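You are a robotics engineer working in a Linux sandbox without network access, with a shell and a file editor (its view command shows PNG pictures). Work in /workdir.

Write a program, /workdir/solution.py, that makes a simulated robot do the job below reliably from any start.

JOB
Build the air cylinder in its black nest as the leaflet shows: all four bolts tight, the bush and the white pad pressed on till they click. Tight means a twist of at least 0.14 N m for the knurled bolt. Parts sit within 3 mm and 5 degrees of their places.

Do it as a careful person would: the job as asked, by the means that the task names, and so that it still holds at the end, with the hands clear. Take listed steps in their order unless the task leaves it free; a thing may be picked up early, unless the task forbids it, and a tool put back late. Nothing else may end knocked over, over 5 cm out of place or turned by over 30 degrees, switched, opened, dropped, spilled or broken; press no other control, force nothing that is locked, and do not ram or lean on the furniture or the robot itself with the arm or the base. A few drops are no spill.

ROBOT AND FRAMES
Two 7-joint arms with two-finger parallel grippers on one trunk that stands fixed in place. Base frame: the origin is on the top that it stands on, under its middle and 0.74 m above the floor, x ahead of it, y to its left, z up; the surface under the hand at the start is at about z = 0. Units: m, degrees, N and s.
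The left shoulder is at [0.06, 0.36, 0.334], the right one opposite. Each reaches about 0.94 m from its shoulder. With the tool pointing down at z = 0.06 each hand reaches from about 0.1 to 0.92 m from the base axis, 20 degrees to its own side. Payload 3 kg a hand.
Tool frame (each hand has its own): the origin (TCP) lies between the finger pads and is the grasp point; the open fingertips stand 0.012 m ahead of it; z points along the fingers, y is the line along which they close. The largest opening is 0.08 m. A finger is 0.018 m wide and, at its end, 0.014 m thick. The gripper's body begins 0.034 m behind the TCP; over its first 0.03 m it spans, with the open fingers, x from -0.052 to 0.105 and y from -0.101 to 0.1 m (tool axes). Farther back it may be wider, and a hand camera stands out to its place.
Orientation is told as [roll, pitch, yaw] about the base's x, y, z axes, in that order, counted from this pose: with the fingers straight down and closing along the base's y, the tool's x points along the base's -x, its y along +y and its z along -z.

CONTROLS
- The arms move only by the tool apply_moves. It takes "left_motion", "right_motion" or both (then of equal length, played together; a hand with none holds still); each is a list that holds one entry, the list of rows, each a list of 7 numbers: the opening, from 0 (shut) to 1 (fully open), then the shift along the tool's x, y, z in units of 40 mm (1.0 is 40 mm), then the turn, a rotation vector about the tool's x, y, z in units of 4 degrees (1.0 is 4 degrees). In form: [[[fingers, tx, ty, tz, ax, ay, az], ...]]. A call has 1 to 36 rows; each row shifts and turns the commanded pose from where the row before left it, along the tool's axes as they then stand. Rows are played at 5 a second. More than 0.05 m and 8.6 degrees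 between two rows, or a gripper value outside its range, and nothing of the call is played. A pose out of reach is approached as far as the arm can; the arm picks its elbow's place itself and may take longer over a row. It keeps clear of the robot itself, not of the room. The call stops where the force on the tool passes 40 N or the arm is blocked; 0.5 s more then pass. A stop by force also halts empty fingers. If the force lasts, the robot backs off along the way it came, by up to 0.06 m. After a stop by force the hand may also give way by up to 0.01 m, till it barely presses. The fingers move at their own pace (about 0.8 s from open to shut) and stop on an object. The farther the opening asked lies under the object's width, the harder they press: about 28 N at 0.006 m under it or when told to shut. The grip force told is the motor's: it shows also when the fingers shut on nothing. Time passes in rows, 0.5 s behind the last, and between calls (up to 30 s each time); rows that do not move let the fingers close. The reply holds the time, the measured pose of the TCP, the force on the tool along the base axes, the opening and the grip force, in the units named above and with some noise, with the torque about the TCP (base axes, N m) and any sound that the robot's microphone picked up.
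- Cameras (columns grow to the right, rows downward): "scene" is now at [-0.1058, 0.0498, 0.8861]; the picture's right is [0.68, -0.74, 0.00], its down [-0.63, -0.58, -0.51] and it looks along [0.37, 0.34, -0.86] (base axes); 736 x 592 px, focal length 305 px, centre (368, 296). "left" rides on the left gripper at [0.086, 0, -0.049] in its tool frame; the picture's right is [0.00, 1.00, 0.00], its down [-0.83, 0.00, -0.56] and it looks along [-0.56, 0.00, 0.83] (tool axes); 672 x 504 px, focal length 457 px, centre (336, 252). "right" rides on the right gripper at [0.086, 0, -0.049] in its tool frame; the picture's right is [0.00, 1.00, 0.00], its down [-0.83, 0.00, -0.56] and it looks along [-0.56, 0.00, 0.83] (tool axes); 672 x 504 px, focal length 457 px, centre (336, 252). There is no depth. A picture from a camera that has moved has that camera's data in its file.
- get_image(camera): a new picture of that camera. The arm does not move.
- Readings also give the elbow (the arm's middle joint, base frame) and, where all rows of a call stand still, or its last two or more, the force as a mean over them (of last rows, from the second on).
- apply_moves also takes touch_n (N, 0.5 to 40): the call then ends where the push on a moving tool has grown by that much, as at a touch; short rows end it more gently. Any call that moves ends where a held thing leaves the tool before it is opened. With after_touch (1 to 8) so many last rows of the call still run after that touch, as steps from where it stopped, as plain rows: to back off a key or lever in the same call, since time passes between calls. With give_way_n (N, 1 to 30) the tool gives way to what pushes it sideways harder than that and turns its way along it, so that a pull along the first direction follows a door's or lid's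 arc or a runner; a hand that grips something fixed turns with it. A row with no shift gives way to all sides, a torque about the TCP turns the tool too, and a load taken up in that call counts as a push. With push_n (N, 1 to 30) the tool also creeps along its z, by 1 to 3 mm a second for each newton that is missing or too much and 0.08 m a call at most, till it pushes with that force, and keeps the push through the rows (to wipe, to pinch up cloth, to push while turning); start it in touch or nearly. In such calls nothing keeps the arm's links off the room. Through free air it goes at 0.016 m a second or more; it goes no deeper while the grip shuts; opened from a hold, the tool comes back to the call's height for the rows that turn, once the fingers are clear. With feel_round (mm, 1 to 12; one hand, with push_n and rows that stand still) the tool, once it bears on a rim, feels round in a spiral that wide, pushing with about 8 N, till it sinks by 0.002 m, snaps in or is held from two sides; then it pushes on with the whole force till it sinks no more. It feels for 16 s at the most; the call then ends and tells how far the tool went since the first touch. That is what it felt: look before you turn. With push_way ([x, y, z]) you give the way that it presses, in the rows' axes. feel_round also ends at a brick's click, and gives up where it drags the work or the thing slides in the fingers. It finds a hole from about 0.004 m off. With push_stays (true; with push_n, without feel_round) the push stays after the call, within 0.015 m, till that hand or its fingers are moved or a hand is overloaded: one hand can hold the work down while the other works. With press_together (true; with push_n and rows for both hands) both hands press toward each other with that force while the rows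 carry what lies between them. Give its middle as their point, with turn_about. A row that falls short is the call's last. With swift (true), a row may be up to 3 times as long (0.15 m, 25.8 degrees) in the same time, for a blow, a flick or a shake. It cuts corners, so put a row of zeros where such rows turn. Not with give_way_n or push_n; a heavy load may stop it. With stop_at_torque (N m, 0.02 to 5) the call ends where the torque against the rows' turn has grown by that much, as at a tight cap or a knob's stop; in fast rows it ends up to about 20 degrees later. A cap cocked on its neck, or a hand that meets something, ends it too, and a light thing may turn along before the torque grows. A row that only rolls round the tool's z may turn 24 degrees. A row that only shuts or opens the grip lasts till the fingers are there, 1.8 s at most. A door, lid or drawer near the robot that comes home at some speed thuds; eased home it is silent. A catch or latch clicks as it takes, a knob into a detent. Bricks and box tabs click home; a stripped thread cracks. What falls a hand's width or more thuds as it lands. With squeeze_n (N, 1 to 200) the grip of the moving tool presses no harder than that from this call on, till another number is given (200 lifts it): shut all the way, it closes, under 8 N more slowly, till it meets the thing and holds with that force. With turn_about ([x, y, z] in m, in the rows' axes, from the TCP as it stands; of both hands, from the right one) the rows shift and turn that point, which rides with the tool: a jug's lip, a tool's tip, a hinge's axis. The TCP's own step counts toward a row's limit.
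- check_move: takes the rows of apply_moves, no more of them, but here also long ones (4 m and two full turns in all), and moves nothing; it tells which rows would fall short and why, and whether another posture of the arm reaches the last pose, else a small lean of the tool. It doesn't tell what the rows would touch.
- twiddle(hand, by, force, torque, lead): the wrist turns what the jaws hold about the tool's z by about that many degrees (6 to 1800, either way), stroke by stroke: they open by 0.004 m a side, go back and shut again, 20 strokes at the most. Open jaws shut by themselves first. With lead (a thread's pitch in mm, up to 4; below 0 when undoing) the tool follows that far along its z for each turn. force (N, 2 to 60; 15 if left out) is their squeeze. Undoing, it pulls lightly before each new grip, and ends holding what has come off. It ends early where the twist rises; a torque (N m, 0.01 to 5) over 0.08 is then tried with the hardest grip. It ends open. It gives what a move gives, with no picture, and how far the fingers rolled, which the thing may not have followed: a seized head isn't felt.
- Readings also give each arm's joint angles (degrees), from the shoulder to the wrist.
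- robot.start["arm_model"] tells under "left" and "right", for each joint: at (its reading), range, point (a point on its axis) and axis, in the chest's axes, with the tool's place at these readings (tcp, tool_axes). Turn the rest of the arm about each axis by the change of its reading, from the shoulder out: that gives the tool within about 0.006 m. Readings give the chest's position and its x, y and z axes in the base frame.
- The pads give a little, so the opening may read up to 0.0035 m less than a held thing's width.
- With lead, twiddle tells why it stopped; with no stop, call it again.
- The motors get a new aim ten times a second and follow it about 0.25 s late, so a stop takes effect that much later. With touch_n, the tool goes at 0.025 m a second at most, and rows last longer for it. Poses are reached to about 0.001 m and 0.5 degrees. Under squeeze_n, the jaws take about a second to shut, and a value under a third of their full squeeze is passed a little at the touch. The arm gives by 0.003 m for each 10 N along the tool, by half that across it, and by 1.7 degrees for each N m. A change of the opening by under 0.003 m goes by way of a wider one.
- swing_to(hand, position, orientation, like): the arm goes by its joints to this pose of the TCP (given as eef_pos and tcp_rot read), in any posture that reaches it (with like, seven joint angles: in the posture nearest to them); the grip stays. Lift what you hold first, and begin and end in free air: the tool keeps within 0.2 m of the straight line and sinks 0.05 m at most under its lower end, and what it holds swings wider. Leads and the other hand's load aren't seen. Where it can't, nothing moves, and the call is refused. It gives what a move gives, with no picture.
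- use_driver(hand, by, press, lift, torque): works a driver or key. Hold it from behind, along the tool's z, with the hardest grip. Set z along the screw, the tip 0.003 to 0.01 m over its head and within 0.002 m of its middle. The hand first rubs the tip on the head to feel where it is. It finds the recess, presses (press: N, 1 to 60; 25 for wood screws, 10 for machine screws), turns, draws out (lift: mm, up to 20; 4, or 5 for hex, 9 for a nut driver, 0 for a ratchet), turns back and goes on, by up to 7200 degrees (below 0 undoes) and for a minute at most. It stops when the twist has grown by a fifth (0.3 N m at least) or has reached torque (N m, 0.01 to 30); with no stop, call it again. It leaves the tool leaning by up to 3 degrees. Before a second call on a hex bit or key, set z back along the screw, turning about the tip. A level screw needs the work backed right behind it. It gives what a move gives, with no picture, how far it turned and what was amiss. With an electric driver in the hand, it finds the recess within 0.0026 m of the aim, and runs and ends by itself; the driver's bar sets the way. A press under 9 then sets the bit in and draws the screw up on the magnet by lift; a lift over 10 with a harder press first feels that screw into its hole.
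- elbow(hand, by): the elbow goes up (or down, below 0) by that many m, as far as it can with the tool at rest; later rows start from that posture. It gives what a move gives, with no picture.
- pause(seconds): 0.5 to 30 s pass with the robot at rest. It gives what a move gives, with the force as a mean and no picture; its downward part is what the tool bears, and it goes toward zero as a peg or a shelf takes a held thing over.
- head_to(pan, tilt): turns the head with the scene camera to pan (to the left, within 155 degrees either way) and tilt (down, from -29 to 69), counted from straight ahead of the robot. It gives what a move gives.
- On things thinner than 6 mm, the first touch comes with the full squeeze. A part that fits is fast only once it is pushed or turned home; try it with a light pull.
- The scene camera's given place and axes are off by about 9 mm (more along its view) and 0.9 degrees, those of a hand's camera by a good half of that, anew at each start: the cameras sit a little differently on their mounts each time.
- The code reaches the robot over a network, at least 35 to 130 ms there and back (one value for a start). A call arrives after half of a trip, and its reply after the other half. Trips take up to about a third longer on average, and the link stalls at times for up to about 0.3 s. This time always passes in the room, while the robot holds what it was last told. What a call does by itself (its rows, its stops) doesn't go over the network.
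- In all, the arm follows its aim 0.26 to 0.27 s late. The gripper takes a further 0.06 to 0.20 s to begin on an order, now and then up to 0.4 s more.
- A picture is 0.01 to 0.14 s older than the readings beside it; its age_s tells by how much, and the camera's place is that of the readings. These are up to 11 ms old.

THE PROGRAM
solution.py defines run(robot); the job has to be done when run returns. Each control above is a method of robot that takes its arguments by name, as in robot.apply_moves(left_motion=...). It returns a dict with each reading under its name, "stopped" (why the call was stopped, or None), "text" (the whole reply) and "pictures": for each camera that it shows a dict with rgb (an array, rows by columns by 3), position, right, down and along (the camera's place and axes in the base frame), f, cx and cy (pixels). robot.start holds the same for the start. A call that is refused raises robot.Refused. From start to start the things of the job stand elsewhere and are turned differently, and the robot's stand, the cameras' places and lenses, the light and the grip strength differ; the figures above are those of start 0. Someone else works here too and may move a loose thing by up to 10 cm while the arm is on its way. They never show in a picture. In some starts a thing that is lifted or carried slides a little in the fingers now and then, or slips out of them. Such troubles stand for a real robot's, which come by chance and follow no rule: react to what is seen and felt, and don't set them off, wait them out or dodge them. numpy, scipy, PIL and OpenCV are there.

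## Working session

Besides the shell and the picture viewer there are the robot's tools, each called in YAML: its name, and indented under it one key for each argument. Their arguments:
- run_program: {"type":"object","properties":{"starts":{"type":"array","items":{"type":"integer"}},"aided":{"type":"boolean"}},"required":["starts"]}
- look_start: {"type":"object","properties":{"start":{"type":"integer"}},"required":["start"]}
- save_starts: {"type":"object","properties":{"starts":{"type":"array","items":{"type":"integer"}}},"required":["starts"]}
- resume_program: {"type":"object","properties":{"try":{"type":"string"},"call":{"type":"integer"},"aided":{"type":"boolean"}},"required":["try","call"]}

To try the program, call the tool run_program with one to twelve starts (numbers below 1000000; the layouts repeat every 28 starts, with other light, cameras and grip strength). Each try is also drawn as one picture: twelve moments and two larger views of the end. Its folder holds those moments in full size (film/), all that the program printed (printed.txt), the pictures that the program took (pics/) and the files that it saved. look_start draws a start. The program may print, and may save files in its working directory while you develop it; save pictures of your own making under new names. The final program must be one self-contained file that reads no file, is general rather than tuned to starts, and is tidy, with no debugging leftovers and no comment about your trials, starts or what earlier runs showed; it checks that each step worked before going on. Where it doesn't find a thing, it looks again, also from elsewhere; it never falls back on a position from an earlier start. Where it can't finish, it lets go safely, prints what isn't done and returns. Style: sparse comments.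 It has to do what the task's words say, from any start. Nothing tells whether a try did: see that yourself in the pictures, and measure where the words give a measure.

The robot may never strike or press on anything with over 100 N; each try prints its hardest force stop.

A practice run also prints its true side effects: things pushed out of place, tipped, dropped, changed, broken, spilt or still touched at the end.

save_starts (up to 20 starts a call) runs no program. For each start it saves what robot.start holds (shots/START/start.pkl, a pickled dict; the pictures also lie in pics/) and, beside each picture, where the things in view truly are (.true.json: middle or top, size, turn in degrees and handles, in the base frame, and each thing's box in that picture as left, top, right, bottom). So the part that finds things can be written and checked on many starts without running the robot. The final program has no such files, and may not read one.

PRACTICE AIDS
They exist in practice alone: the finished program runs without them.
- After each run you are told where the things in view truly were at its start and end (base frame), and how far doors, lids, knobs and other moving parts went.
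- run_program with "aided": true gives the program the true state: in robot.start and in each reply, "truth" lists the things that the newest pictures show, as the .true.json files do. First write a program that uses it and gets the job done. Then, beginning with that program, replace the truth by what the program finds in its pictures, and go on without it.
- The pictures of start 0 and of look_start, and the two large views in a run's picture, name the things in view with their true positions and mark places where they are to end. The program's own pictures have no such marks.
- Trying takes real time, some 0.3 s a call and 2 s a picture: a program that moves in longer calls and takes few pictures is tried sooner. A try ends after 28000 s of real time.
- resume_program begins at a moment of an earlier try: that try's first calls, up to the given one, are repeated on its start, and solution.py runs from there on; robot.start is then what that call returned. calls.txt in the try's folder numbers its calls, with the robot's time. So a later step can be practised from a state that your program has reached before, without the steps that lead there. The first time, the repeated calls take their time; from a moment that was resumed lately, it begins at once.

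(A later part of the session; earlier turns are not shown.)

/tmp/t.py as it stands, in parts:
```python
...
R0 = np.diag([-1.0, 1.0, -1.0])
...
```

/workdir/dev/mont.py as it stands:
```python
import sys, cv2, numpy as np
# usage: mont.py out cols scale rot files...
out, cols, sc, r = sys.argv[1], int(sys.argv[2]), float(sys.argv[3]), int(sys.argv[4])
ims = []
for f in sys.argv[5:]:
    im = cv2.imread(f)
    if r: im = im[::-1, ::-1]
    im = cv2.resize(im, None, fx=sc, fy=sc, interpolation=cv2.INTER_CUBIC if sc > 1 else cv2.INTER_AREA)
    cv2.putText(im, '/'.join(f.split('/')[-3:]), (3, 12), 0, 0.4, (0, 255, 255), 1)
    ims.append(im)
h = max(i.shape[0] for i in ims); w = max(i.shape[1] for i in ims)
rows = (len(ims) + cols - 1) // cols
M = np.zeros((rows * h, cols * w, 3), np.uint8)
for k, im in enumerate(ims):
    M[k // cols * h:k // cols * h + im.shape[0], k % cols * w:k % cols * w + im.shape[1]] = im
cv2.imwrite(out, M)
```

View /tmp/a.png

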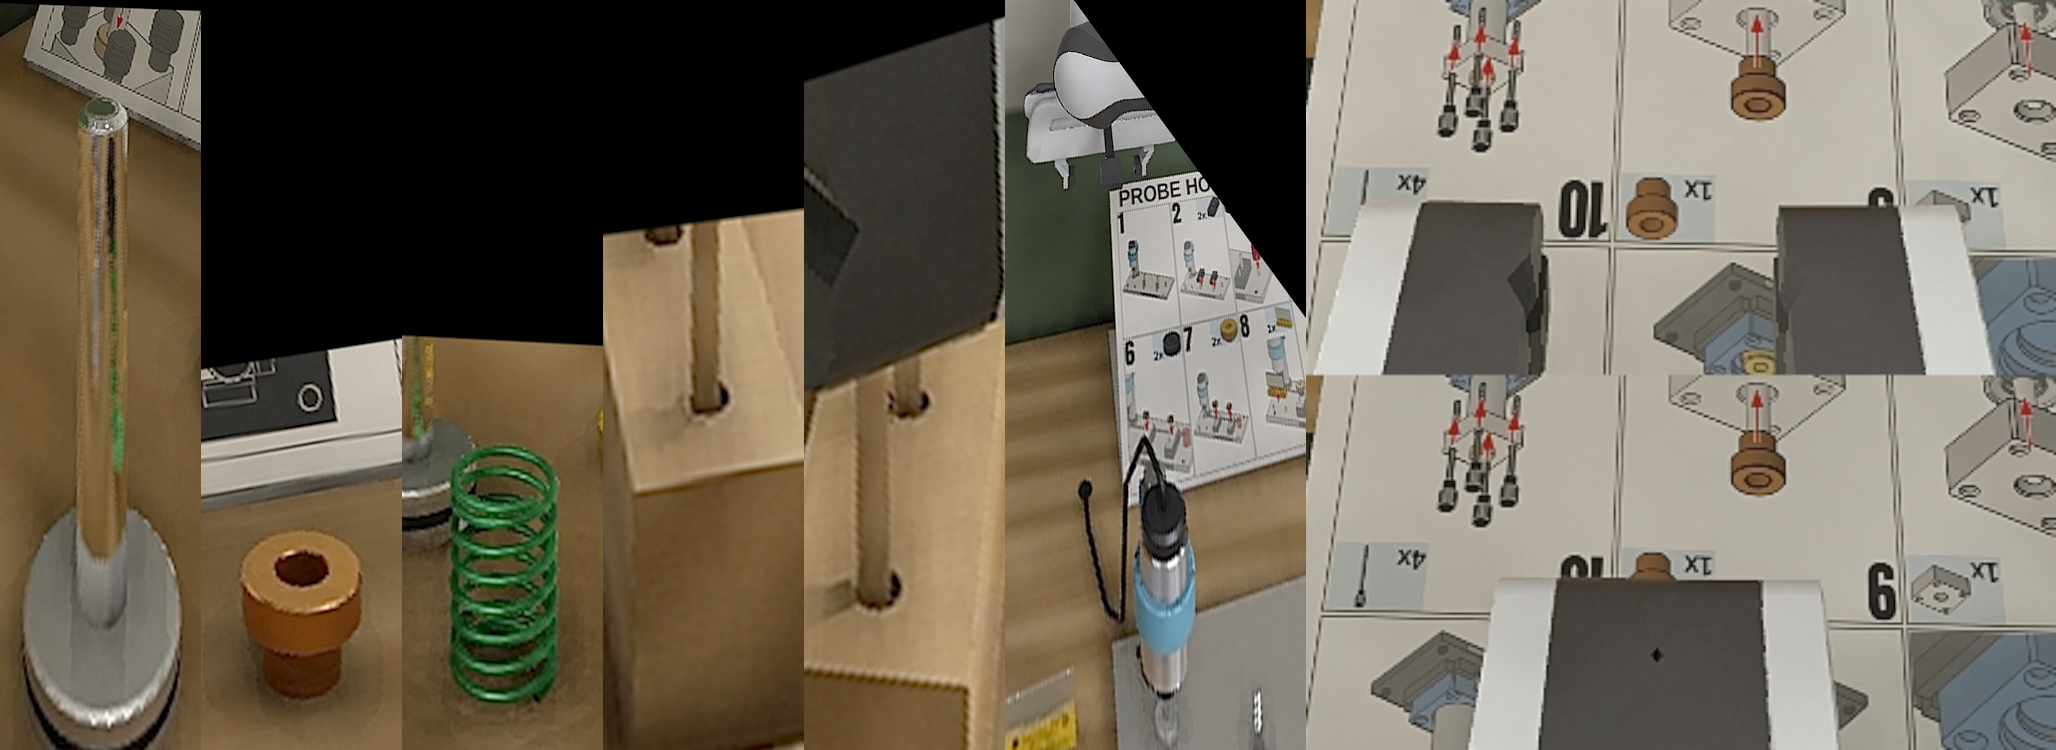

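```bash
mkdir -p /workdir/src; cd /workdir; cat > src/00_head.py <<'EOF'
"""Builds the air cylinder in its nest, in the leaflet's order.

Lengths are in metres and angles in degrees, in the robot's base frame unless said otherwise.
"""
import itertools
from dataclasses import dataclass, replace

import cv2
import numpy as np
from scipy import ndimage
from scipy.optimize import least_squares
from scipy.spatial.transform import Rotation

MM = 0.001
UP = np.array([0.0, 0.0, 1.0])
HANDS = ("left", "right")


class Trouble(Exception):
    """A step did not work."""


def vec(*values):
    return np.hstack(values).astype(float)


def norm(v, axis=-1):
    return np.linalg.norm(v, axis=axis)


def unit(v):
    return v / np.maximum(norm(v)[..., None], 1e-12)


def wrap(angle, period=360.0):
    return (angle + period / 2) % period - period / 2


def rz(angle):
    a = np.radians(angle)
    c, s, o = np.cos(a), np.sin(a), np.zeros_like(a)
    return np.stack([c, -s, o, s, c, o, o, o, o + 1], -1).reshape(np.shape(a) + (3, 3))


def ry(angle):
    a = np.radians(angle)
    c, s, o = np.cos(a), np.sin(a), np.zeros_like(a)
    return np.stack([c, o, s, o, o + 1, o, -s, o, c], -1).reshape(np.shape(a) + (3, 3))


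def turned(rotvec):
    return Rotation.from_rotvec(rotvec, degrees=True).as_matrix()


def turn_of(R):
    return Rotation.from_matrix(R).as_rotvec(degrees=True)


DOWN = np.diag([-1.0, 1.0, -1.0])


def tool_axes(yaw, pitch=0.0):
    return rz(yaw) @ ry(pitch) @ DOWN


EOF
cat > src/10_kin.py <<'EOF'
# ---------------------------------------------------------------- the arms' geometry
# The left arm is the mirror image of the right one.

SIDE = {"left": vec(1, -1, 1), "right": vec(1, 1, 1)}
SENSE = {"left": vec(-1, 1, -1, 1, -1, 1, -1), "right": np.ones(7)}
SHOULDER = vec(0.06, -0.36, 0.334)
UPPER_ARM, FOREARM, WRIST = vec(0.0825, 0, 0.316), vec(-0.0825, 0, 0.384), vec(-0.088, 0, 0.207)
Q_MIN, Q_MAX = vec(-164, -99, -164, 6, -164, -33, -209), vec(164, 99, 164, 174, 164, 179, 119)
CAMERA_AT = vec(0.0853, 0, -0.0493)
TIP = 0.012
FULL_OPENING = 0.08

# Balls that cover the links: link, centre and radius in mm.
LINK_BALLS = np.array([
    [0, 0, 0, -300, 80], [0, -70, 0, -300, 85], [0, 0, 0, -235, 68],
    [1, 0, 0, -180, 60], [1, 0, -5, -130, 60], [1, 0, -45, -70, 58], [1, 0, -30, 0, 60], [1, 0, -75, 0, 58],
    [2, 0, 75, 0, 58], [2, 0, 30, 0, 60], [2, 0, 45, 70, 58], [2, 0, 5, 130, 60], [2, 0, 0, 190, 60],
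    [3, -70, 10, -75, 57], [3, -35, 45, -35, 53], [3, 0, 20, 0, 56], [3, 0, 60, 0, 55],
    [4, 0, -20, 0, 56], [4, 0, -60, 0, 55], [4, -35, -45, 35, 53], [4, -70, -10, 75, 57], [4, -82, 0, 120, 60],
    [5, 0, 0, -220, 58], [5, 0, 40, -180, 48], [5, 0, 75, -140, 32], [5, 0, 88, -100, 32], [5, 0, 92, -60, 36],
    [5, 0, 82, 0, 51], [5, 0, 40, 0, 52],
    [6, 0, 0, 0, 52], [6, -45, 0, 0, 48], [6, -88, 0, -38, 48], [6, -88, 0, 15, 48], [6, -88, 0, 70, 48],
], float)
BALL_LINK, BALL_AT, BALL_R = LINK_BALLS[:, 0].astype(int), LINK_BALLS[:, 1:4] * MM, LINK_BALLS[:, 4] * MM

# Balls that cover the gripper's body and its camera, in the tool frame.
PALM = MM * np.array(
    [[0, y, -66, 32] for y in np.linspace(-72, 72, 7)] + [[0, y, -92, 32] for y in np.linspace(-70, 70, 5)]
    + [[0, -60, -125, 30], [60, 0, -105, 18], [85, 0, -88, 18], [92, 0, -62, 27]])


def link_frames(hand, q):
    """Origins and axes of links 0 to 6 and of the tool, for one posture or many."""
    t = np.moveaxis(np.asarray(q, float) * SENSE[hand], -1, 0)
    axes = [rz(0 * t[0])]
    for turn, angle in zip((rz, ry, rz, ry, rz, ry, rz), t):
        axes.append(axes[-1] @ turn(angle))
    shoulder = axes[0] @ (SHOULDER * SIDE[hand])
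    elbow = shoulder + axes[3] @ UPPER_ARM
    wrist = elbow + axes[4] @ FOREARM
    origins = [shoulder] * 3 + [elbow] * 2 + [wrist] * 2 + [wrist + axes[6] @ WRIST]
    return np.stack(origins, -2), np.stack(axes, -3)


def tool_pose(hand, q):
    origins, axes = link_frames(hand, q)
    return origins[..., 7, :], axes[..., 7, :, :]


def arm_balls(hand, q):
    """Centres of the link balls followed by the palm balls."""
    origins, axes = link_frames(hand, q)
    link = np.r_[BALL_LINK, [7] * len(PALM)]
    local = np.vstack([BALL_AT, PALM[:, :3]]) * SIDE[hand]
    return origins[..., link, :] + np.einsum("...kij,kj->...ki", axes[..., link, :, :], local)


ARM_R = np.r_[BALL_R, PALM[:, 3]]


def hand_balls(hand, opening):
    """A finer cover of the gripper in the tool frame: palm, its lower face, camera and fingers."""
    face = [[x, y, -39, 5] for x in np.linspace(-20, 20, 5) for y in np.linspace(-97, 97, 19)]
    camera = [[x, y, -42 - 0.67 * (102 - x), 5] for x in (70, 81, 92, 102) for y in (-17, -6, 6, 17)]
    fingers = [[x, side * (opening / MM / 2 + y), z, 3]
               for side in (1, -1) for x in (-6.5, 0, 6.5)
               for z, thick in ((9, 14), (2, 16), (-6, 19), (-14, 23), (-22, 26), (-30, 27))
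               for y in (3, thick - 3)]
    return np.vstack([PALM * vec(SIDE[hand], 1), MM * np.array(face + camera + fingers)])


def postures(hand, p, R, step=2.0):
    """All postures that put the tool at a pose, sampled over the last joint."""
    last = np.arange(Q_MIN[6], Q_MAX[6], step)
    t7, branch = np.tile(last * SENSE[hand][6], 2), np.repeat([1, -1], len(last))
    R6 = R @ rz(-t7)
    reach = p - R6 @ WRIST - SHOULDER * SIDE[hand]
    a, b = norm(UPPER_ARM), norm(FOREARM)
    with np.errstate(invalid="ignore"):
        t4 = np.degrees(np.arccos((norm(reach) ** 2 - a * a - b * b) / (2 * a * b))
                        + np.arctan2(UPPER_ARM[0], UPPER_ARM[2]) - np.arctan2(FOREARM[0], FOREARM[2]))
        v4, v6 = ry(-t4) @ UPPER_ARM + FOREARM, np.einsum("nji,nj->ni", R6, reach)
        t6 = np.degrees(branch * np.arccos(v4[:, 2] / np.hypot(v6[:, 0], v6[:, 2]))
                        - np.arctan2(v6[:, 0], v6[:, 2]))
        t6 = wrap(t6 - 90) + 90
        v5 = np.einsum("nij,nj->ni", ry(t6), v6)
        t5 = wrap(np.degrees(np.arctan2(v4[:, 1], v4[:, 0]) - np.arctan2(v5[:, 1], v5[:, 0])))
    R3 = R6 @ ry(-t6) @ rz(-t5) @ ry(-t4)
    found = []
    for s in (1, -1):
        t1, t3 = np.arctan2(s * R3[:, 1, 2], s * R3[:, 0, 2]), np.arctan2(s * R3[:, 2, 1], -s * R3[:, 2, 0])
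        t2 = s * np.arccos(np.clip(R3[:, 2, 2], -1, 1))
        found.append(np.stack([*np.degrees([t1, t2, t3]), t4, t5, t6, t7], 1) * SENSE[hand])
    q = np.concatenate(found)
    return q[joint_room(q) >= 0]


def joint_room(q):
    return np.minimum(q - Q_MIN, Q_MAX - q).min(-1)


def jacobian(hand, q):
    origins, axes = link_frames(hand, q)
    spin = np.stack([axes[..., k + 1, :, 2 - k % 2] for k in range(7)], -2) * SENSE[hand][:, None]
    shift = np.cross(spin, origins[..., 7:, :] - origins[..., 1:, :])
    return np.swapaxes(np.concatenate([shift, spin], -1), -1, -2)


def own_gap(balls):
    """Least gap between the parts of one arm that can meet."""
    link = np.r_[BALL_LINK, [7] * len(PALM)]
    i, j = np.nonzero((link[:, None] <= 2) & (link >= 5) | (link[:, None] == 5) & (link == 7))
    return (norm(balls[..., i, :] - balls[..., j, :]) - ARM_R[i] - ARM_R[j]).min(-1)


EOF
cat src/00_head.py src/10_kin.py > /tmp/t.py; cat >> /tmp/t.py <<'EOF'
np.set_printoptions(suppress=True, precision=3, linewidth=150)
link = np.r_[BALL_LINK, [7] * len(PALM)]
for tag,q in [('wall',[5.4, -30.3, -32.4, 132.0, -26.9, 98.2, -18.7]),('wall',[38.6, -67.8, -39.0, 156.6, -36.0, 87.3, 27.1]),('wall',[35.7, -65.6, -39.0, 161.7, -35.4, 80.7, 26.2]),('free',[43.3, -66.9, -50.0, 169.1, -46.9, 73.8, 34.2]),('wall',[40.4, -63.6, -47.0, 169.3, -43.6, 71.2, -2.8]),('wall',[-35.8, -13.7, -3.2, 135.2, -1.6, 93.4, -156.7]),('free',[-12.5, -27.9, -19.5, 149.0, 149.5, -31.3, 35.5]),('touch+self',[6.6, -5.2, -63.9, 163.3, 164.3, -16.9, 24.0]),('self',[43.7, -56.4, -63.1, 173.8, -59.8, 59.1, 37.1]),('front',[-34.3, 24.3, 7.6, 90.5, -0.1, 116.4, 4.2]),('stuck',[-125.3, -90.4, 90.2, 173.7, 89.9, 90.5, -118.7]),('free',[-79.7, -70.3, 82.6, 173.8, 80.6, 71.1, -73.4]),('free',[-59.5, -61.6, 66.1,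 113.3, 53.5, 132.0, -1.7])]:
    b=arm_balls('left',q); k=(b[:,1]+ARM_R).argmax()
    i, j = np.nonzero((link[:, None] <= 2) & (link >= 5) | (link[:, None] == 5) & (link == 7))
    g=norm(b[i]-b[j])-ARM_R[i]-ARM_R[j]; m=g.argmin()
    print(tag,'ymax %.3f link %d'%(b[k,1]+ARM_R[k],link[k]),'xmax %.3f'%(b[:,0]+ARM_R).max(),'own %.3f'%g[m],i[m],j[m],link[i[m]],link[j[m]], 'elbow',link_frames('left',q)[0][3])
# how the controller picks the elbow
import re
def follow(h,q,p,R,w,n=40):
    q=np.array(q,float); p0,R0=tool_pose(h,q); rv=turn_of(R@R0.T)
    for k in list(range(1,n+1))+[n]:
        pc,Rc=tool_pose(h,q); e=np.r_[p0+(p-p0)*k/n-pc,np.radians(turn_of(turned(rv*k/n)@R0@Rc.T))]
        q+=np.degrees(w*(np.linalg.pinv(jacobian(h,q)*w)@e))
    return q
pairs=[]
for f in ['runs/006_start1/log.txt','runs/005_start0/printed.txt']:
    Q=[eval(m) for l in open(f) if not l.startswith('right') for m in re.findall(r'\[(?:-?[\d.]+, ){6}-?[\d.]+\]',l)]
    pairs+=list(zip(Q,Q[1:]))
for a,b in pairs[:24]:
    print(np.array(a).round(0),'moved',(np.array(b)-a)[[0,2,4]].round(0),'err',(b-follow('left',a,*tool_pose('left',b),np.ones(7))).round(0))
EOF
python3 /tmp/t.py
```

```text
wall ymax 0.701 link 7 xmax 0.468 own 0.050 27 45 5 7 elbow [-0.035  0.413  0.642]
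wall ymax 0.668 link 4 xmax 0.385 own 0.038 28 47 5 7 elbow [-0.117  0.568  0.513]
wall ymax 0.657 link 4 xmax 0.382 own 0.038 28 47 5 7 elbow [-0.122  0.555  0.523]
free ymax 0.687 link 4 xmax 0.378 own 0.039 28 47 5 7 elbow [-0.093  0.591  0.507]
wall ymax 0.672 link 4 xmax 0.404 own 0.044 28 47 5 7 elbow [-0.097  0.573  0.525]
wall ymax 0.704 link 6 xmax 0.473 own 0.057 28 46 5 7 elbow [0.062 0.367 0.661]
free ymax 0.662 link 5 xmax 0.361 own 0.039 28 47 5 7 elbow [-0.023  0.37   0.65 ]
touch+self ymax 0.700 link 5 xmax 0.261 own 0.014 7 31 1 6 elbow [0.076 0.433 0.652]
self ymax 0.676 link 4 xmax 0.377 own 0.003 7 26 1 5 elbow [-0.065  0.581  0.54 ]
front ymax 0.723 link 6 xmax 0.702 own 0.042 28 47 5 7 elbow [0.235 0.466 0.588]
stuck ymax 0.706 link 7 xmax 0.392 own 0.033 8 29 2 6 elbow [0.31  0.15  0.332]
free ymax 0.573 link 7 xmax 0.402 own 0.034 8 29 2 6 elbow [0.088 0.056 0.451]
free ymax 0.456 link 1 xmax 0.509 own 0.044 28 47 5 7 elbow [-0.008  0.096  0.514]
[-93. -47.   3. 147.   2.  80. -92.] moved [ -3.  47. -11.] err [-7. -3.  5.  0.  2. -1. -3.]
[-96. -23.  50. 126.  -9.  92. -50.] moved [18.  1. 19.] err [-1. -1.  1. -0.  0.  0. -1.]
[-78. -44.  51. 132.  10. 106. -44.] moved [15.  7. 21.] err [-1. -1.  0. -0.  0.  1. -1.]
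[-63. -57.  58. 129.  31. 122. -26.] moved [ 4.  8. 23.] err [ 0.  0.  0.  0. -0. -0.  0.]
[-60. -62.  66. 113.  54. 132.  -2.] moved [ 10. -19.  -8.] err [ 18.  18.  -2.   3. -10. -18.  12.]
[-49. -68.  47. 143.  46.  98.  37.] moved [-17.  -7.   5.] err [-0. -0.  0. -0.  0.  0. -0.]
[-66. -52.  40. 156.  51.  96.  38.] moved [  5.  23. -54.] err [ 6. -2. -6.  0.  1. -0. -1.]
[-61.   7.  63. 116.  -3. 108.   5.] moved [ 40. -26.   0.] err [ 3.  2. -3. -0. -3.  0.  2.]
[-21. -50.  37. 160.  -3.  66. -85.] moved [ -8. -34.   5.] err [ 4.  0. -4.  0. -3. -0.  3.]
[-32. -54.  -7. 172.  -6.  62. -33.] moved [ 6. 15. -3.] err [-2. -0.  2.  0.  0. -0. -0.]
[-26.  -6.   8. 124. -10.  94. -17.] moved [ 0. -0. -1.] err [ 1. -0. -1.  0.  0. -0. -0.]
[-26.   1.   7. 131. -11.  81. -14.] moved [-5. -1. 17.] err [-4. -0.  3. -0.  2.  0. -2.]
[-31. -39.   6. 160.   7.  69.  10.] moved [-4.  8. 12.] err [-3. -0.  3. -0.  2.  1. -2.]
[-35. -36.  14. 158.  19.  65.  47.] moved [ -7. -18.   3.] err [ 5. -0. -5.  0. -0. -0.  0.]
[-42.  -3.  -4. 126.  21.  92.  28.] moved [-6.  3. 12.] err [-5.  0.  4. -0.  2.  1. -1.]
[-48. -26.  -1. 150.  34.  72.  57.] moved [ 11.   5. -29.] err [ 6. -0. -7. -0.  2.  0. -2.]
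[-36.  22.   4.  92.   5. 115.   8.] moved [ 3.  2. -6.] err [ 1. -0. -1.  0.  0. -0. -0.]
[-34.  22.   6.  94.  -1. 115.   3.] moved [ 12.  12. -24.] err [ 5.  0. -5. -0. -1.  0.  1.]
[-22.  -8.  18. 132. -25.  86. -37.] moved [ 8. -0. -9.] err [ 1.  0. -1. -0. -1.  0.  1.]
[-15. -31.  18. 156. -34.  66. -63.] moved [ -3. -34.  12.] err [ 5. -1. -5. -0. -3.  1.  2.]
[-18. -28. -16. 154. -22.  52. -99.] moved [-9.  3.  6.] err [-2.  0.  2.  0.  1. -0. -1.]
[-27. -36. -13. 160. -15.  57. -69.] moved [ 16.   5. -25.] err [ 3. -0. -3. -0. -3.  1.  2.]
[ -11.  -50.   -8.  170.  -40.   43. -112.] moved [-11.   8.  18.] err [-5.  0.  5.  0.  3. -1. -2.]
[-22. -32.  -0. 153. -22.  63. -72.] moved [-7.  6. 16.] err [-4. -0.  4.  0.  1. -0. -1.]
```

```bash
cd /workdir; cat > src/20_room.py <<'EOF'
# ---------------------------------------------------------------- obstacles and paths

ARM_GAP = 0.012
OWN_GAP = 0.02
WALL_TRIM = 0.05
LEAFLET_DEPTH, LEAFLET_HEIGHT = 0.19, 0.27
MAST = np.array([[-0.03 - 0.09 * z, 0.02 * z, z, 0.09 if z > 0.7 else 0.06] for z in np.linspace(0, 0.95, 16)])
PARKED = vec(0, -75, 0, 125, 0, 110, 0)


def block(xy, top, half=(0, 0), radius=0.0, yaw=0.0):
    """An upright obstacle whose outline is a rectangle grown by a radius."""
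    return vec(xy[:2], yaw, half, radius, top)


def block_gaps(blocks, points):
    """Distances from points to each block, along a new last axis."""
    x, y, yaw, hx, hy, radius, top = np.reshape(blocks, (-1, 7)).T
    dx, dy = points[..., 0, None] - x, points[..., 1, None] - y
    c, s = np.cos(np.radians(yaw)), np.sin(np.radians(yaw))
    u, v = np.abs(dx * c + dy * s) - hx, np.abs(dy * c - dx * s) - hy
    aside = np.hypot(np.maximum(u, 0), np.maximum(v, 0)) + np.minimum(np.maximum(u, v), 0) - radius
    above = points[..., 2, None] - top
    return np.hypot(np.maximum(aside, 0), np.maximum(above, 0)) + np.minimum(np.maximum(aside, above), 0)


@dataclass
class Room:
    """What an arm has to keep clear of."""
    left_wall: float
    front_wall: float
    leaflets: tuple = ()
    blocks: tuple = ()
    balls: tuple = tuple(MAST)

    def gap(self, centres, radii):
        x, y, z = np.moveaxis(centres, -1, 0)
        trim = WALL_TRIM * np.clip(-x / 0.05, 0, 1)
        gap = np.minimum(self.left_wall - trim - y, self.front_wall - x)
        for x0, y0, yaw, half in self.leaflets:
            u, v, _ = np.moveaxis((centres - vec(x0, y0, 0)) @ rz(yaw), -1, 0)
            face = (z * LEAFLET_DEPTH - u * LEAFLET_HEIGHT) / np.hypot(LEAFLET_DEPTH, LEAFLET_HEIGHT)
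            gap = np.minimum(gap, np.maximum(np.maximum(face, np.abs(v) - half), z - LEAFLET_HEIGHT))
        flat = centres.reshape(-1, 3)
        low, high = flat.min(0) - 0.15, flat.max(0) + 0.15
        balls = np.reshape(self.balls, (-1, 4))
        balls = balls[((balls[:, :3] + balls[:, 3:] > low) & (balls[:, :3] - balls[:, 3:] < high)).all(1)]
        if len(balls):
            square = (centres ** 2).sum(-1)[..., None] - 2 * centres @ balls[:, :3].T + (balls[:, :3] ** 2).sum(1)
            gap = np.minimum(gap, (np.sqrt(np.abs(square)) - balls[:, 3]).min(-1))
        if len(self.blocks):
            near = z - radii < np.reshape(self.blocks, (-1, 7))[:, 6].max() + 0.05
            gap[near] = np.minimum(gap[near], block_gaps(self.blocks, centres[near]).min(-1))
        return (gap - radii).min(-1)

    def spare(self, hand, q):
        """Room that the arm's links have beyond the least allowed; negative where they lack it."""
        balls = arm_balls(hand, q)
        moving = np.nonzero(BALL_LINK >= 2)[0]
        centres, radii = balls[..., moving, :], BALL_R[moving]
        outside = np.minimum(self.gap(centres, radii), (centres[..., 2] - radii).min(-1))
        return np.minimum(outside - ARM_GAP, own_gap(balls) - OWN_GAP)


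def placed(balls, p, R):
    """Centres of tool-frame balls for one tool pose or many."""
    return p[..., None, :] + balls[:, :3] @ np.swapaxes(R, -1, -2)


def between(a, b, step):
    return np.linspace(a, b, int(np.abs(b - a).max() / step) + 2)


def find_path(start, goal, spare):
    """Postures from start to goal whose straight connections are clear (RRT-Connect)."""
    ends = np.array([start, goal])
    lack = np.minimum(spare(ends), 0) - 0.001

    def clear_part(a, b):
        q = between(a, b, 2.0)
        excused = (lack * (np.abs(q[:, None] - ends).max(-1) < 12)).min(1)
        bad = np.nonzero(spare(q) < excused)[0]
        return q if not len(bad) else q[:bad[0]]

    def joined(a, b):
        q = clear_part(a, b)
        return len(q) > 0 and np.allclose(q[-1], b)

    def grow(tree, target):
        branch = min(tree, key=lambda nodes: norm(nodes[-1] - target))
        q = clear_part(branch[-1], target)
        if len(q) < 2:
            return None
        tree.append(branch + [q[-1] if np.allclose(q[-1], target) else q[len(q) * 3 // 4]])
        return tree[-1]

    if joined(start, goal):
        return [goal]
    random = np.random.default_rng(0)
    trees = [[[start]], [[goal]]]
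    for k in range(600):
        around = start + (goal - start) * random.uniform()
        target = np.clip(around + random.normal(0, 10 + k / 6, 7), Q_MIN + 3, Q_MAX - 3)
        first = grow(trees[k % 2], target)
        second = first and grow(trees[1 - k % 2], first[-1])
        if second and np.allclose(first[-1], second[-1]):
            nodes = (first + second[-2::-1])[::-1 if k % 2 else 1]
            path, at = [], 0
            while at < len(nodes) - 1:
                at = next(j for j in range(len(nodes) - 1, at, -1) if j == at + 1 or joined(nodes[at], nodes[j]))
                path.append(nodes[at])
            return path
    return None


EOF
cat > dev/e5.py <<'EOF'
import pickle, time
def run(robot):
    log = open('log.txt', 'w'); t0 = time.time()
    rep = robot.start
    tr = {t['name']: t for t in rep['truth']}
    def wood_edge(p):
        Y, X = np.meshgrid(np.arange(0.4, 1.0, .004), np.arange(0.0, .6, .004))
        q = (np.stack([X, Y, 0 * X], -1) - p['position']) @ np.array([p['right'], p['down'], p['along']]).T
        uv = (q[..., :2] / np.maximum(q[..., 2:], 1e-3) * p['f'] + [p['cx'], p['cy']]).astype(np.float32)
        r, g, b = np.moveaxis(cv2.remap(cv2.GaussianBlur(p['rgb'], (0, 0), 1), uv[..., 0], uv[..., 1], 1).astype(float), -1, 0)
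        w = (r > 1.15 * g) & (g > 1.15 * b) & (r > 25)
        ys = Y[0][w.sum(0) >= 5]
        return ys.max() if len(ys) else 0
    e = [wood_edge(rep['pictures'][c]) for c in ('scene', 'left')]
    print('wall', e, file=log)
    base = Room(max(e) - 0.015, 0.64, blocks=(block((0.55, 0), 0.29, (0.3, 1)),))
    saved = []
    def q_of(h): return np.array(rep[h + '_joint angles'])
    def swing(h, goal):
        nonlocal rep
        o = HANDS[h == 'left']
        room = replace(base, balls=np.vstack([MAST, np.c_[arm_balls(o, q_of(o)), ARM_R + 0.02]]))
        hb = np.vstack([PALM * vec(SIDE[h], 1), [[0, .05, -.005, .02], [0, -.05, -.005, .02]]])
        def spare(q): return np.minimum(room.spare(h, q), room.gap(placed(hb, *tool_pose(h, q)), hb[:, 3]) - 0.015)
        if isinstance(goal, tuple):
            Q = postures(h, *goal, 4); Q = Q[(spare(Q) > 0) & (joint_room(Q) > 3)]
            if not len(Q): print('no posture', file=log); return False
            goal = Q[(norm(Q - q_of(h)) + np.abs(Q[:, 2])).argmin()]
        path = find_path(q_of(h), goal, spare)
        if path is None: print('no path', file=log); return False
        for g in path:
            for q in between(q_of(h), g, 70)[1:]:
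                p, R = tool_pose(h, q)
                try:
                    rep = robot.swing_to(hand=h, position=p.tolist(), orientation=Rotation.from_matrix(R @ DOWN).as_euler('xyz', degrees=True).tolist(), like=q.tolist())
                except robot.Refused as ex:
                    print('refused', ex, q.round(), file=log); return False
                print(h, len(path), rep['clock'], q.round(), (q_of(h) - q).round(1), ((rep[h + '_eef_pos'] - p) * 1000).round(1), rep['stopped'], file=log, flush=True)
                if rep['stopped']: raise SystemExit
        return True
    def view(h, c, yaw, pitch):
        nonlocal rep
        R = tool_axes(yaw, pitch)
        if swing(h, (np.array(c) - R @ CAMERA_AT, R)):
            rep = robot.pause(seconds=0.5)
            im = robot.get_image(camera=h)
            saved.append((h, im['pictures'][h], im.get('truth'), {k: v for k, v in rep.items() if k.startswith(h)}))
    rep = robot.apply_moves(right_motion=[[[1, .4, 0, -.7, 0, 0, 0]] * 4], left_motion=[[[1, 0, 0, -.5, 0, 0, 0]] * 4])
    swing('right', PARKED)
    w = base.left_wall
    for v in [((0.25, max(w - 0.16, .37), 0.46), 0, 34), ((0.30, (w - .04) / 2, 0.48), 0, 34), ((0.25, 0.12, 0.48), 0, 34), ((0.34, w - .56, 0.42), 60, 5), ((0.42, w - .36, 0.44), 0, 46), ((0.34, w - .2, 0.42), -60, 5)]:
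        view('left', *v)
    swing('left', PARKED)
    for v in [((0.28, -0.3, 0.5), 0, 34), ((0.25, -0.06, 0.48), 0, 34), ((0.32, 0.2, 0.48), 0, 34), ((0.34, 0.22, 0.42), -40, 5), ((0.42, 0.1, 0.44), 20, 46), ((0.34, 0.05, 0.42), 70, 5)]:
        view('right', *v)
    pickle.dump((robot.start, saved), open('survey.pkl', 'wb'))
    print(time.time() - t0, file=log)
    log.close()
EOF
cat src/00* src/10* src/20* dev/e5.py > solution.py; df -h . | tail -1
```

```text
/dev/vda        252G  1.7G   80G   2% /
```

run_program:
  starts: [26]
  aided: true

```text
start 26: the program ran to its end; ended at 28 s after 26 calls; force stops 0; side effects: none; picture: runs/008_start26/film.png
truly, at the start (base frame, m): rear head middle [0.326, 0.404, 0.012], turned 180.0 degrees; cushion ring middle [0.217, 0.247, 0.005], turned 92.0 degrees; cylinder barrel middle [0.414, 0.418, 0.035], turned -147.0 degrees; magnet ring middle [0.452, 0.221, 0.005], turned 9.0 degrees; return spring middle [0.418, 0.359, 0.02], turned -116.0 degrees; front head middle [0.086, 0.13, 0.011], turned -179.0 degrees; guide bush middle [0.393, -0.034, 0.011], turned 96.0 degrees; clamp pad middle [0.298, -0.095, 0.011], turned -18.0 degrees; knurled bolt middle [0.431, 0.16, 0.067], turned 64.0 degrees; knurled bolt middle [0.41, 0.119, 0.067], turned 64.0 degrees; knurled bolt middle [0.39, 0.078, 0.067], turned 64.0 degrees; knurled bolt middle [0.371, 0.037, 0.067], turned 64.0 degrees; leaflet middle [0.589, 0.226, 0.133], turned -91.0 degrees; bolt block middle [0.4, 0.099, 0.028], turned -116.0 degrees; spark guard middle [0.36, -0.157, 0.029], turned -86.0 degrees
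truly, at the end (base frame, m): rear head middle [0.326, 0.404, 0.012], turned 180.0 degrees; cushion ring middle [0.217, 0.247, 0.005], turned 92.0 degrees; cylinder barrel middle [0.414, 0.418, 0.035], turned -147.0 degrees; piston middle [0.238, 0.501, 0.056], turned 156.0 degrees; magnet ring middle [0.452, 0.221, 0.005], turned 9.0 degrees; return spring middle [0.418, 0.359, 0.02], turned -116.0 degrees; front head middle [0.086, 0.13, 0.011], turned -179.0 degrees; wiper ring middle [0.216, 0.149, 0.005], turned 145.0 degrees; guide bush middle [0.393, -0.034, 0.011], turned 96.0 degrees; clamp pad middle [0.298, -0.095, 0.011], turned -18.0 degrees; knurled bolt middle [0.431, 0.16, 0.067], turned 64.0 degrees; knurled bolt middle [0.41, 0.119, 0.067], turned 64.0 degrees; knurled bolt middle [0.39, 0.078, 0.067], turned 64.0 degrees; knurled bolt middle [0.371, 0.037, 0.067], turned 64.0 degrees; leaflet middle [0.589, 0.226, 0.133], turned -91.0 degrees; bolt block middle [0.4, 0.099, 0.028], turned -116.0 degrees
```

```bash
cd /workdir; cat runs/008*/log.txt
```

```text
wall [np.float64(0.5520000000000002), np.float64(0.5400000000000001)]
right 1 3.6 [ 19. -34.   3. 111.  -0.  94.  22.] [-0.6  0.1  0.4 -0.1  0.2  0.1 -0.1] [-0.2  0.1  0. ] None
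refused it found no way there; nothing moved [  0. -75.   0. 125.   0. 110.   0.]
left 1 5.2 [ -8. -35.   4. 144.  -0. 105.  -5.] [-0.1 -0.1  0.1 -0.   0.1 -0.1  0.1] [ 0.2 -0.1  0.2] None
left 1 8.2 [ 16. -23.  -1. 132.   9. 104.  15.] [ 0.  -0.2 -0.   0.1 -0.  -0.2 -0.1] [-0.1 -0.3  0.3] None
left 1 10.9 [ 30. -22.   4. 132.  19.  99.  31.] [-0.   0.2  0.1 -0.2 -0.   0.2 -0.1] [ 0.1 -0.4 -0. ] None
left 1 14.5 [-23. -37.  56. 132.  37.  75.  75.] [ 1.8  1.4 -1.1  0.3 -1.2 -1.1  1. ] [ 0.1 -0.1 -0.3] None
no posture
left 1 18.1 [ -9. -38.  34. 141.  20.  73.  13.] [ 1.1  0.5 -0.9 -0.1 -0.7 -0.1  0.3] [0.2 0.1 0.3] None
left 1 20.5 [  2. -39.  13. 149.   5.  73. -49.] [-0.5 -0.2  0.4  0.2  0.3 -0.1 -0.5] [-0.1  0.4 -0.4] None
refused it found no way there; nothing moved [  0. -75.   0. 125.   0. 110.   0.]
right 1 23.5 [ 14. -29.  -5. 134.   4. 109.  11.] [-0.4  0.1  0.3  0.1  0.   0.1 -0.3] [-0.1 -0.6 -0.1] None
right 1 26.3 [ 28. -16.  11. 126.  23.  97.  35.] [-0.4  0.2  0.7 -0.3 -0.3  0.2  0.2] [-0.   0.8  0.3] None
no posture
no posture
no posture
no posture
26.61488914489746
```

```bash
cd /workdir; cat > dev/e6.py <<'EOF'
def run(robot):
    log = open('log.txt', 'w')
    rep = robot.apply_moves(right_motion=[[[1, .4, 0, -.7, 0, 0, 0]] * 4], left_motion=[[[1, 0, 0, -.5, 0, 0, 0]] * 4])
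    h = 'right'
    for q in [[19, -34, 3, 111, 0, 94, 22], [0, -45, 0, 125, 0, 100, 0], [0, -60, 0, 130, 0, 100, 0], [0, -75, 0, 140, 0, 100, 0], [0, -75, 0, 125, 0, 110, 0], [0, -85, 0, 150, 0, 90, 0], [0, -85, 0, 140, 0, 80, 0], [0, -60, 0, 100, 0, 90, 0], [0, -30, 0, 70, 0, 90, 0], [0, -20, 0, 40, 0, 90, 0], [-50, -35, 0, 125, 0, 90, 0], [-90, -35, 0, 125, 0, 90, 0]]:
        q = np.array(q, float); p, R = tool_pose(h, q)
        try:
            rep = robot.swing_to(hand=h, position=p.tolist(), orientation=Rotation.from_matrix(R @ DOWN).as_euler('xyz', degrees=True).tolist(), like=q.tolist())
            print('ok', q, p.round(3), own_gap(arm_balls(h, q)).round(3), rep['right_joint angles'], rep['stopped'], file=log)
        except robot.Refused as ex:
            print('refused', q, p.round(3), own_gap(arm_balls(h, q)).round(3), ex, file=log)
    log.close()
EOF
cat src/00* src/10* src/20* dev/e6.py > solution.py
```

```text
(no output)
```

run_program:
  starts: [24]
  aided: true

```text
start 24: the program ran to its end; ended at 21 s after 13 calls; force stops 0; side effects: none; picture: runs/009_start24/film.png
truly, at the start (base frame, m): rear head middle [0.214, 0.321, 0.012], turned -176.0 degrees; cushion ring middle [0.248, 0.183, 0.005], turned -3.0 degrees; piston middle [0.351, 0.578, 0.056], turned 174.0 degrees; front head middle [0.356, 0.483, 0.011], turned 8.0 degrees; clamp pad middle [0.457, 0.414, 0.011], turned 38.0 degrees; knurled bolt middle [0.378, 0.229, 0.067], turned 106.0 degrees; knurled bolt middle [0.39, 0.185, 0.067], turned 106.0 degrees; knurled bolt middle [0.403, 0.142, 0.067], turned 106.0 degrees; knurled bolt middle [0.417, 0.099, 0.067], turned 106.0 degrees; leaflet middle [0.584, -0.31, 0.133], turned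 -90.0 degrees; leaflet middle [0.594, 0.405, 0.133], turned -90.0 degrees; thumb nut middle [0.355, -0.398, 0.01], turned 90.0 degrees; thumb nut middle [0.355, -0.46, 0.01], turned 90.0 degrees; clamp collar middle [0.29, -0.397, 0.005], turned 90.0 degrees; clamp collar middle [0.29, -0.449, 0.005], turned 90.0 degrees
truly, at the end (base frame, m): rear head middle [0.214, 0.321, 0.012], turned -176.0 degrees; cushion ring middle [0.248, 0.183, 0.005], turned -3.0 degrees; piston middle [0.351, 0.578, 0.056], turned 174.0 degrees; front head middle [0.356, 0.483, 0.011], turned 8.0 degrees; clamp pad middle [0.457, 0.414, 0.011], turned 38.0 degrees; knurled bolt middle [0.378, 0.229, 0.067], turned 106.0 degrees; knurled bolt middle [0.39, 0.185, 0.067], turned 106.0 degrees; knurled bolt middle [0.403, 0.142, 0.067], turned 106.0 degrees; knurled bolt middle [0.417, 0.099, 0.067], turned 106.0 degrees; leaflet middle [0.594, 0.405, 0.133], turned -90.0 degrees
```

```bash
cd /workdir; cat runs/009*/log.txt
```

```text
ok [ 19. -34.   3. 111.   0.  94.  22.] [ 0.398 -0.218  0.618] 0.038 [18.1, -34.1, 3.7, 111.0, 0.2, 94.0, 21.8] None
ok [  0. -45.   0. 125.   0. 100.   0.] [ 0.347 -0.36   0.557] 0.043 [0.0, -45.2, 0.0, 125.2, 0.0, 99.8, -0.2] None
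ok [  0. -60.   0. 130.   0. 100.   0.] [ 0.283 -0.36   0.584] 0.043 [0.0, -60.2, -0.1, 130.1, 0.0, 99.8, -0.1] None
ok [  0. -75.   0. 140.   0. 100.   0.] [ 0.228 -0.36   0.555] 0.043 [0.0, -75.0, 0.0, 139.9, 0.0, 100.1, -0.1] None
ok [  0. -75.   0. 125.   0. 110.   0.] [ 0.171 -0.36   0.641] 0.043 [0.0, -75.0, 0.1, 125.0, 0.0, 110.0, -0.1] None
ok [  0. -85.   0. 150.   0.  90.   0.] [ 0.233 -0.36   0.53 ] 0.043 [0.0, -84.7, 0.0, 149.8, -0.1, 90.1, -0.1] None
ok [  0. -85.   0. 140.   0.  80.   0.] [ 0.228 -0.36   0.647] 0.043 [0.1, -85.1, -0.1, 140.1, 0.1, 80.0, -0.1] None
ok [  0. -60.   0. 100.   0.  90.   0.] [ 0.226 -0.36   0.845] 0.043 [0.2, -59.8, -0.1, 99.8, 0.0, 90.4, -0.2] None
ok [  0. -30.   0.  70.   0.  90.   0.] [ 0.372 -0.36   0.93 ] 0.043 [-0.1, -30.0, 0.1, 70.0, -0.2, 90.0, 0.2] None
ok [  0. -20.   0.  40.   0.  90.   0.] [ 0.308 -0.36   1.06 ] 0.043 [0.1, -19.8, 0.0, 39.8, -0.1, 90.1, -0.1] None
ok [-50. -35.   0. 125.   0.  90.   0.] [ 0.29  -0.634  0.516] 0.043 [-48.3, -35.3, -1.2, 125.3, -0.6, 89.8, 0.5] None
ok [-90. -35.   0. 125.   0.  90.   0.] [ 0.06  -0.718  0.516] 0.043 [-87.1, -35.2, -2.1, 125.2, -1.1, 89.8, 1.0] None
```

```bash
cd /workdir; python3 - <<'EOF'
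s=open('dev/e6.py').read()
import re
s=re.sub(r'for q in \[\[.*\]\]:','A=[19, -34, 3, 111, 0, 94, 22]; B=[0, -75, 0, 125, 0, 110, 0]\n    for q in [A,B,A,[0,-60,0,125,0,110,0],B,A,[0,-75,0,140,0,100,0],B,A,[1,-75,1,125,1,110,1],A,[0,-85,0,150,0,90,0],A,[0,-60,0,100,0,90,0],A]:',s)
open('dev/e6.py','w').write(s)
EOF
cat src/00* src/10* src/20* dev/e6.py > solution.py
```

```text
(no output)
```

run_program:
  starts: [26]
  aided: true

```text
start 26: the program ran to its end; ended at 19 s after 16 calls; force stops 0; side effects: none; picture: runs/010_start26/film.png
truly, at the start (base frame, m): rear head middle [0.326, 0.404, 0.012], turned 180.0 degrees; cushion ring middle [0.217, 0.247, 0.005], turned 92.0 degrees; cylinder barrel middle [0.414, 0.418, 0.035], turned -147.0 degrees; magnet ring middle [0.452, 0.221, 0.005], turned 9.0 degrees; return spring middle [0.418, 0.359, 0.02], turned -116.0 degrees; front head middle [0.086, 0.13, 0.011], turned -179.0 degrees; guide bush middle [0.393, -0.034, 0.011], turned 96.0 degrees; clamp pad middle [0.298, -0.095, 0.011], turned -18.0 degrees; knurled bolt middle [0.431, 0.16, 0.067], turned 64.0 degrees; knurled bolt middle [0.41, 0.119, 0.067], turned 64.0 degrees; knurled bolt middle [0.39, 0.078, 0.067], turned 64.0 degrees; knurled bolt middle [0.371, 0.037, 0.067], turned 64.0 degrees; leaflet middle [0.589, 0.226, 0.133], turned -91.0 degrees; bolt block middle [0.4, 0.099, 0.028], turned -116.0 degrees; spark guard middle [0.36, -0.157, 0.029], turned -86.0 degrees
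truly, at the end (base frame, m): rear head middle [0.326, 0.404, 0.012], turned 180.0 degrees; cushion ring middle [0.217, 0.247, 0.005], turned 92.0 degrees; cylinder barrel middle [0.414, 0.418, 0.035], turned -147.0 degrees; magnet ring middle [0.452, 0.221, 0.005], turned 9.0 degrees; return spring middle [0.418, 0.359, 0.02], turned -116.0 degrees; front head middle [0.086, 0.13, 0.011], turned -179.0 degrees; guide bush middle [0.393, -0.034, 0.011], turned 96.0 degrees; clamp pad middle [0.298, -0.095, 0.011], turned -18.0 degrees; knurled bolt middle [0.431, 0.16, 0.067], turned 64.0 degrees; knurled bolt middle [0.41, 0.119, 0.067], turned 64.0 degrees; knurled bolt middle [0.39, 0.078, 0.067], turned 64.0 degrees; knurled bolt middle [0.371, 0.037, 0.067], turned 64.0 degrees
```

```bash
cd /workdir; cat runs/010*/log.txt
```

```text
ok [ 19. -34.   3. 111.   0.  94.  22.] [ 0.398 -0.218  0.618] 0.038 [18.3, -33.9, 3.4, 110.8, 0.4, 94.3, 21.9] None
refused [  0. -75.   0. 125.   0. 110.   0.] [ 0.171 -0.36   0.641] 0.043 it found no way there; nothing moved
ok [ 19. -34.   3. 111.   0.  94.  22.] [ 0.398 -0.218  0.618] 0.038 [18.3, -33.9, 3.4, 110.8, 0.3, 94.3, 21.9] None
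refused [  0. -60.   0. 125.   0. 110.   0.] [ 0.246 -0.36   0.602] 0.043 it found no way there; nothing moved
refused [  0. -75.   0. 125.   0. 110.   0.] [ 0.171 -0.36   0.641] 0.043 it found no way there; nothing moved
ok [ 19. -34.   3. 111.   0.  94.  22.] [ 0.398 -0.218  0.618] 0.038 [18.3, -33.9, 3.4, 110.8, 0.3, 94.3, 21.9] None
refused [  0. -75.   0. 140.   0. 100.   0.] [ 0.228 -0.36   0.555] 0.043 it found no way there; nothing moved
refused [  0. -75.   0. 125.   0. 110.   0.] [ 0.171 -0.36   0.641] 0.043 it found no way there; nothing moved
ok [ 19. -34.   3. 111.   0.  94.  22.] [ 0.398 -0.218  0.618] 0.038 [18.3, -33.9, 3.4, 110.8, 0.4, 94.3, 21.9] None
refused [  1. -75.   1. 125.   1. 110.   1.] [ 0.171 -0.348  0.641] 0.043 it found no way there; nothing moved
ok [ 19. -34.   3. 111.   0.  94.  22.] [ 0.398 -0.218  0.618] 0.038 [18.3, -33.9, 3.4, 110.8, 0.4, 94.3, 21.9] None
refused [  0. -85.   0. 150.   0.  90.   0.] [ 0.233 -0.36   0.53 ] 0.043 it found no way there; nothing moved
ok [ 19. -34.   3. 111.   0.  94.  22.] [ 0.398 -0.218  0.618] 0.038 [18.3, -33.9, 3.4, 110.8, 0.4, 94.3, 21.9] None
ok [  0. -60.   0. 100.   0.  90.   0.] [ 0.226 -0.36   0.845] 0.043 [-132.5, -53.3, -8.3, 91.5, 90.9, 153.8, -53.5] None
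ok [ 19. -34.   3. 111.   0.  94.  22.] [ 0.398 -0.218  0.618] 0.038 [18.2, -33.8, 3.5, 110.8, 0.4, 94.3, 21.8] None
```

```bash
cd /workdir; cat > solution.py <<'EOF'
def run(robot):
    for pan, tilt in ((0, 10), (90, 20), (155, 45), (-150, 45), (-80, 35), (-155, 69)):
        r = robot.head_to(pan=pan, tilt=tilt)
        if not r.get('pictures'): robot.get_image(camera='scene')
EOF
```

```text
(no output)
```

run_program:
  starts: [26]
  aided: true

```text
start 26: the program ran to its end; ended at 16 s after 12 calls; force stops 0; side effects: none; picture: runs/011_start26/film.png
truly, at the start (base frame, m): rear head middle [0.326, 0.404, 0.012], turned 180.0 degrees; cushion ring middle [0.217, 0.247, 0.005], turned 92.0 degrees; cylinder barrel middle [0.414, 0.418, 0.035], turned -147.0 degrees; magnet ring middle [0.452, 0.221, 0.005], turned 9.0 degrees; return spring middle [0.418, 0.359, 0.02], turned -116.0 degrees; front head middle [0.086, 0.13, 0.011], turned -179.0 degrees; guide bush middle [0.393, -0.034, 0.011], turned 96.0 degrees; clamp pad middle [0.298, -0.095, 0.011], turned -18.0 degrees; knurled bolt middle [0.431, 0.16, 0.067], turned 64.0 degrees; knurled bolt middle [0.41, 0.119, 0.067], turned 64.0 degrees; knurled bolt middle [0.39, 0.078, 0.067], turned 64.0 degrees; knurled bolt middle [0.371, 0.037, 0.067], turned 64.0 degrees; leaflet middle [0.589, 0.226, 0.133], turned -91.0 degrees; bolt block middle [0.4, 0.099, 0.028], turned -116.0 degrees; spark guard middle [0.36, -0.157, 0.029], turned -86.0 degrees
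truly, at the end (base frame, m): rear head middle [0.326, 0.404, 0.012], turned 180.0 degrees; cylinder barrel middle [0.414, 0.418, 0.035], turned -147.0 degrees; magnet ring middle [0.452, 0.221, 0.005], turned 9.0 degrees; return spring middle [0.418, 0.359, 0.02], turned -116.0 degrees; leaflet middle [0.589, 0.226, 0.133], turned -91.0 degrees; bolt block middle [0.4, 0.099, 0.028], turned -116.0 degrees
```

```bash
cd /workdir; python3 dev/mont.py /tmp/a.png 3 0.7 0 $(ls runs/011*/pics/*scene.png | tail -6)
```

```text
(no output)
```

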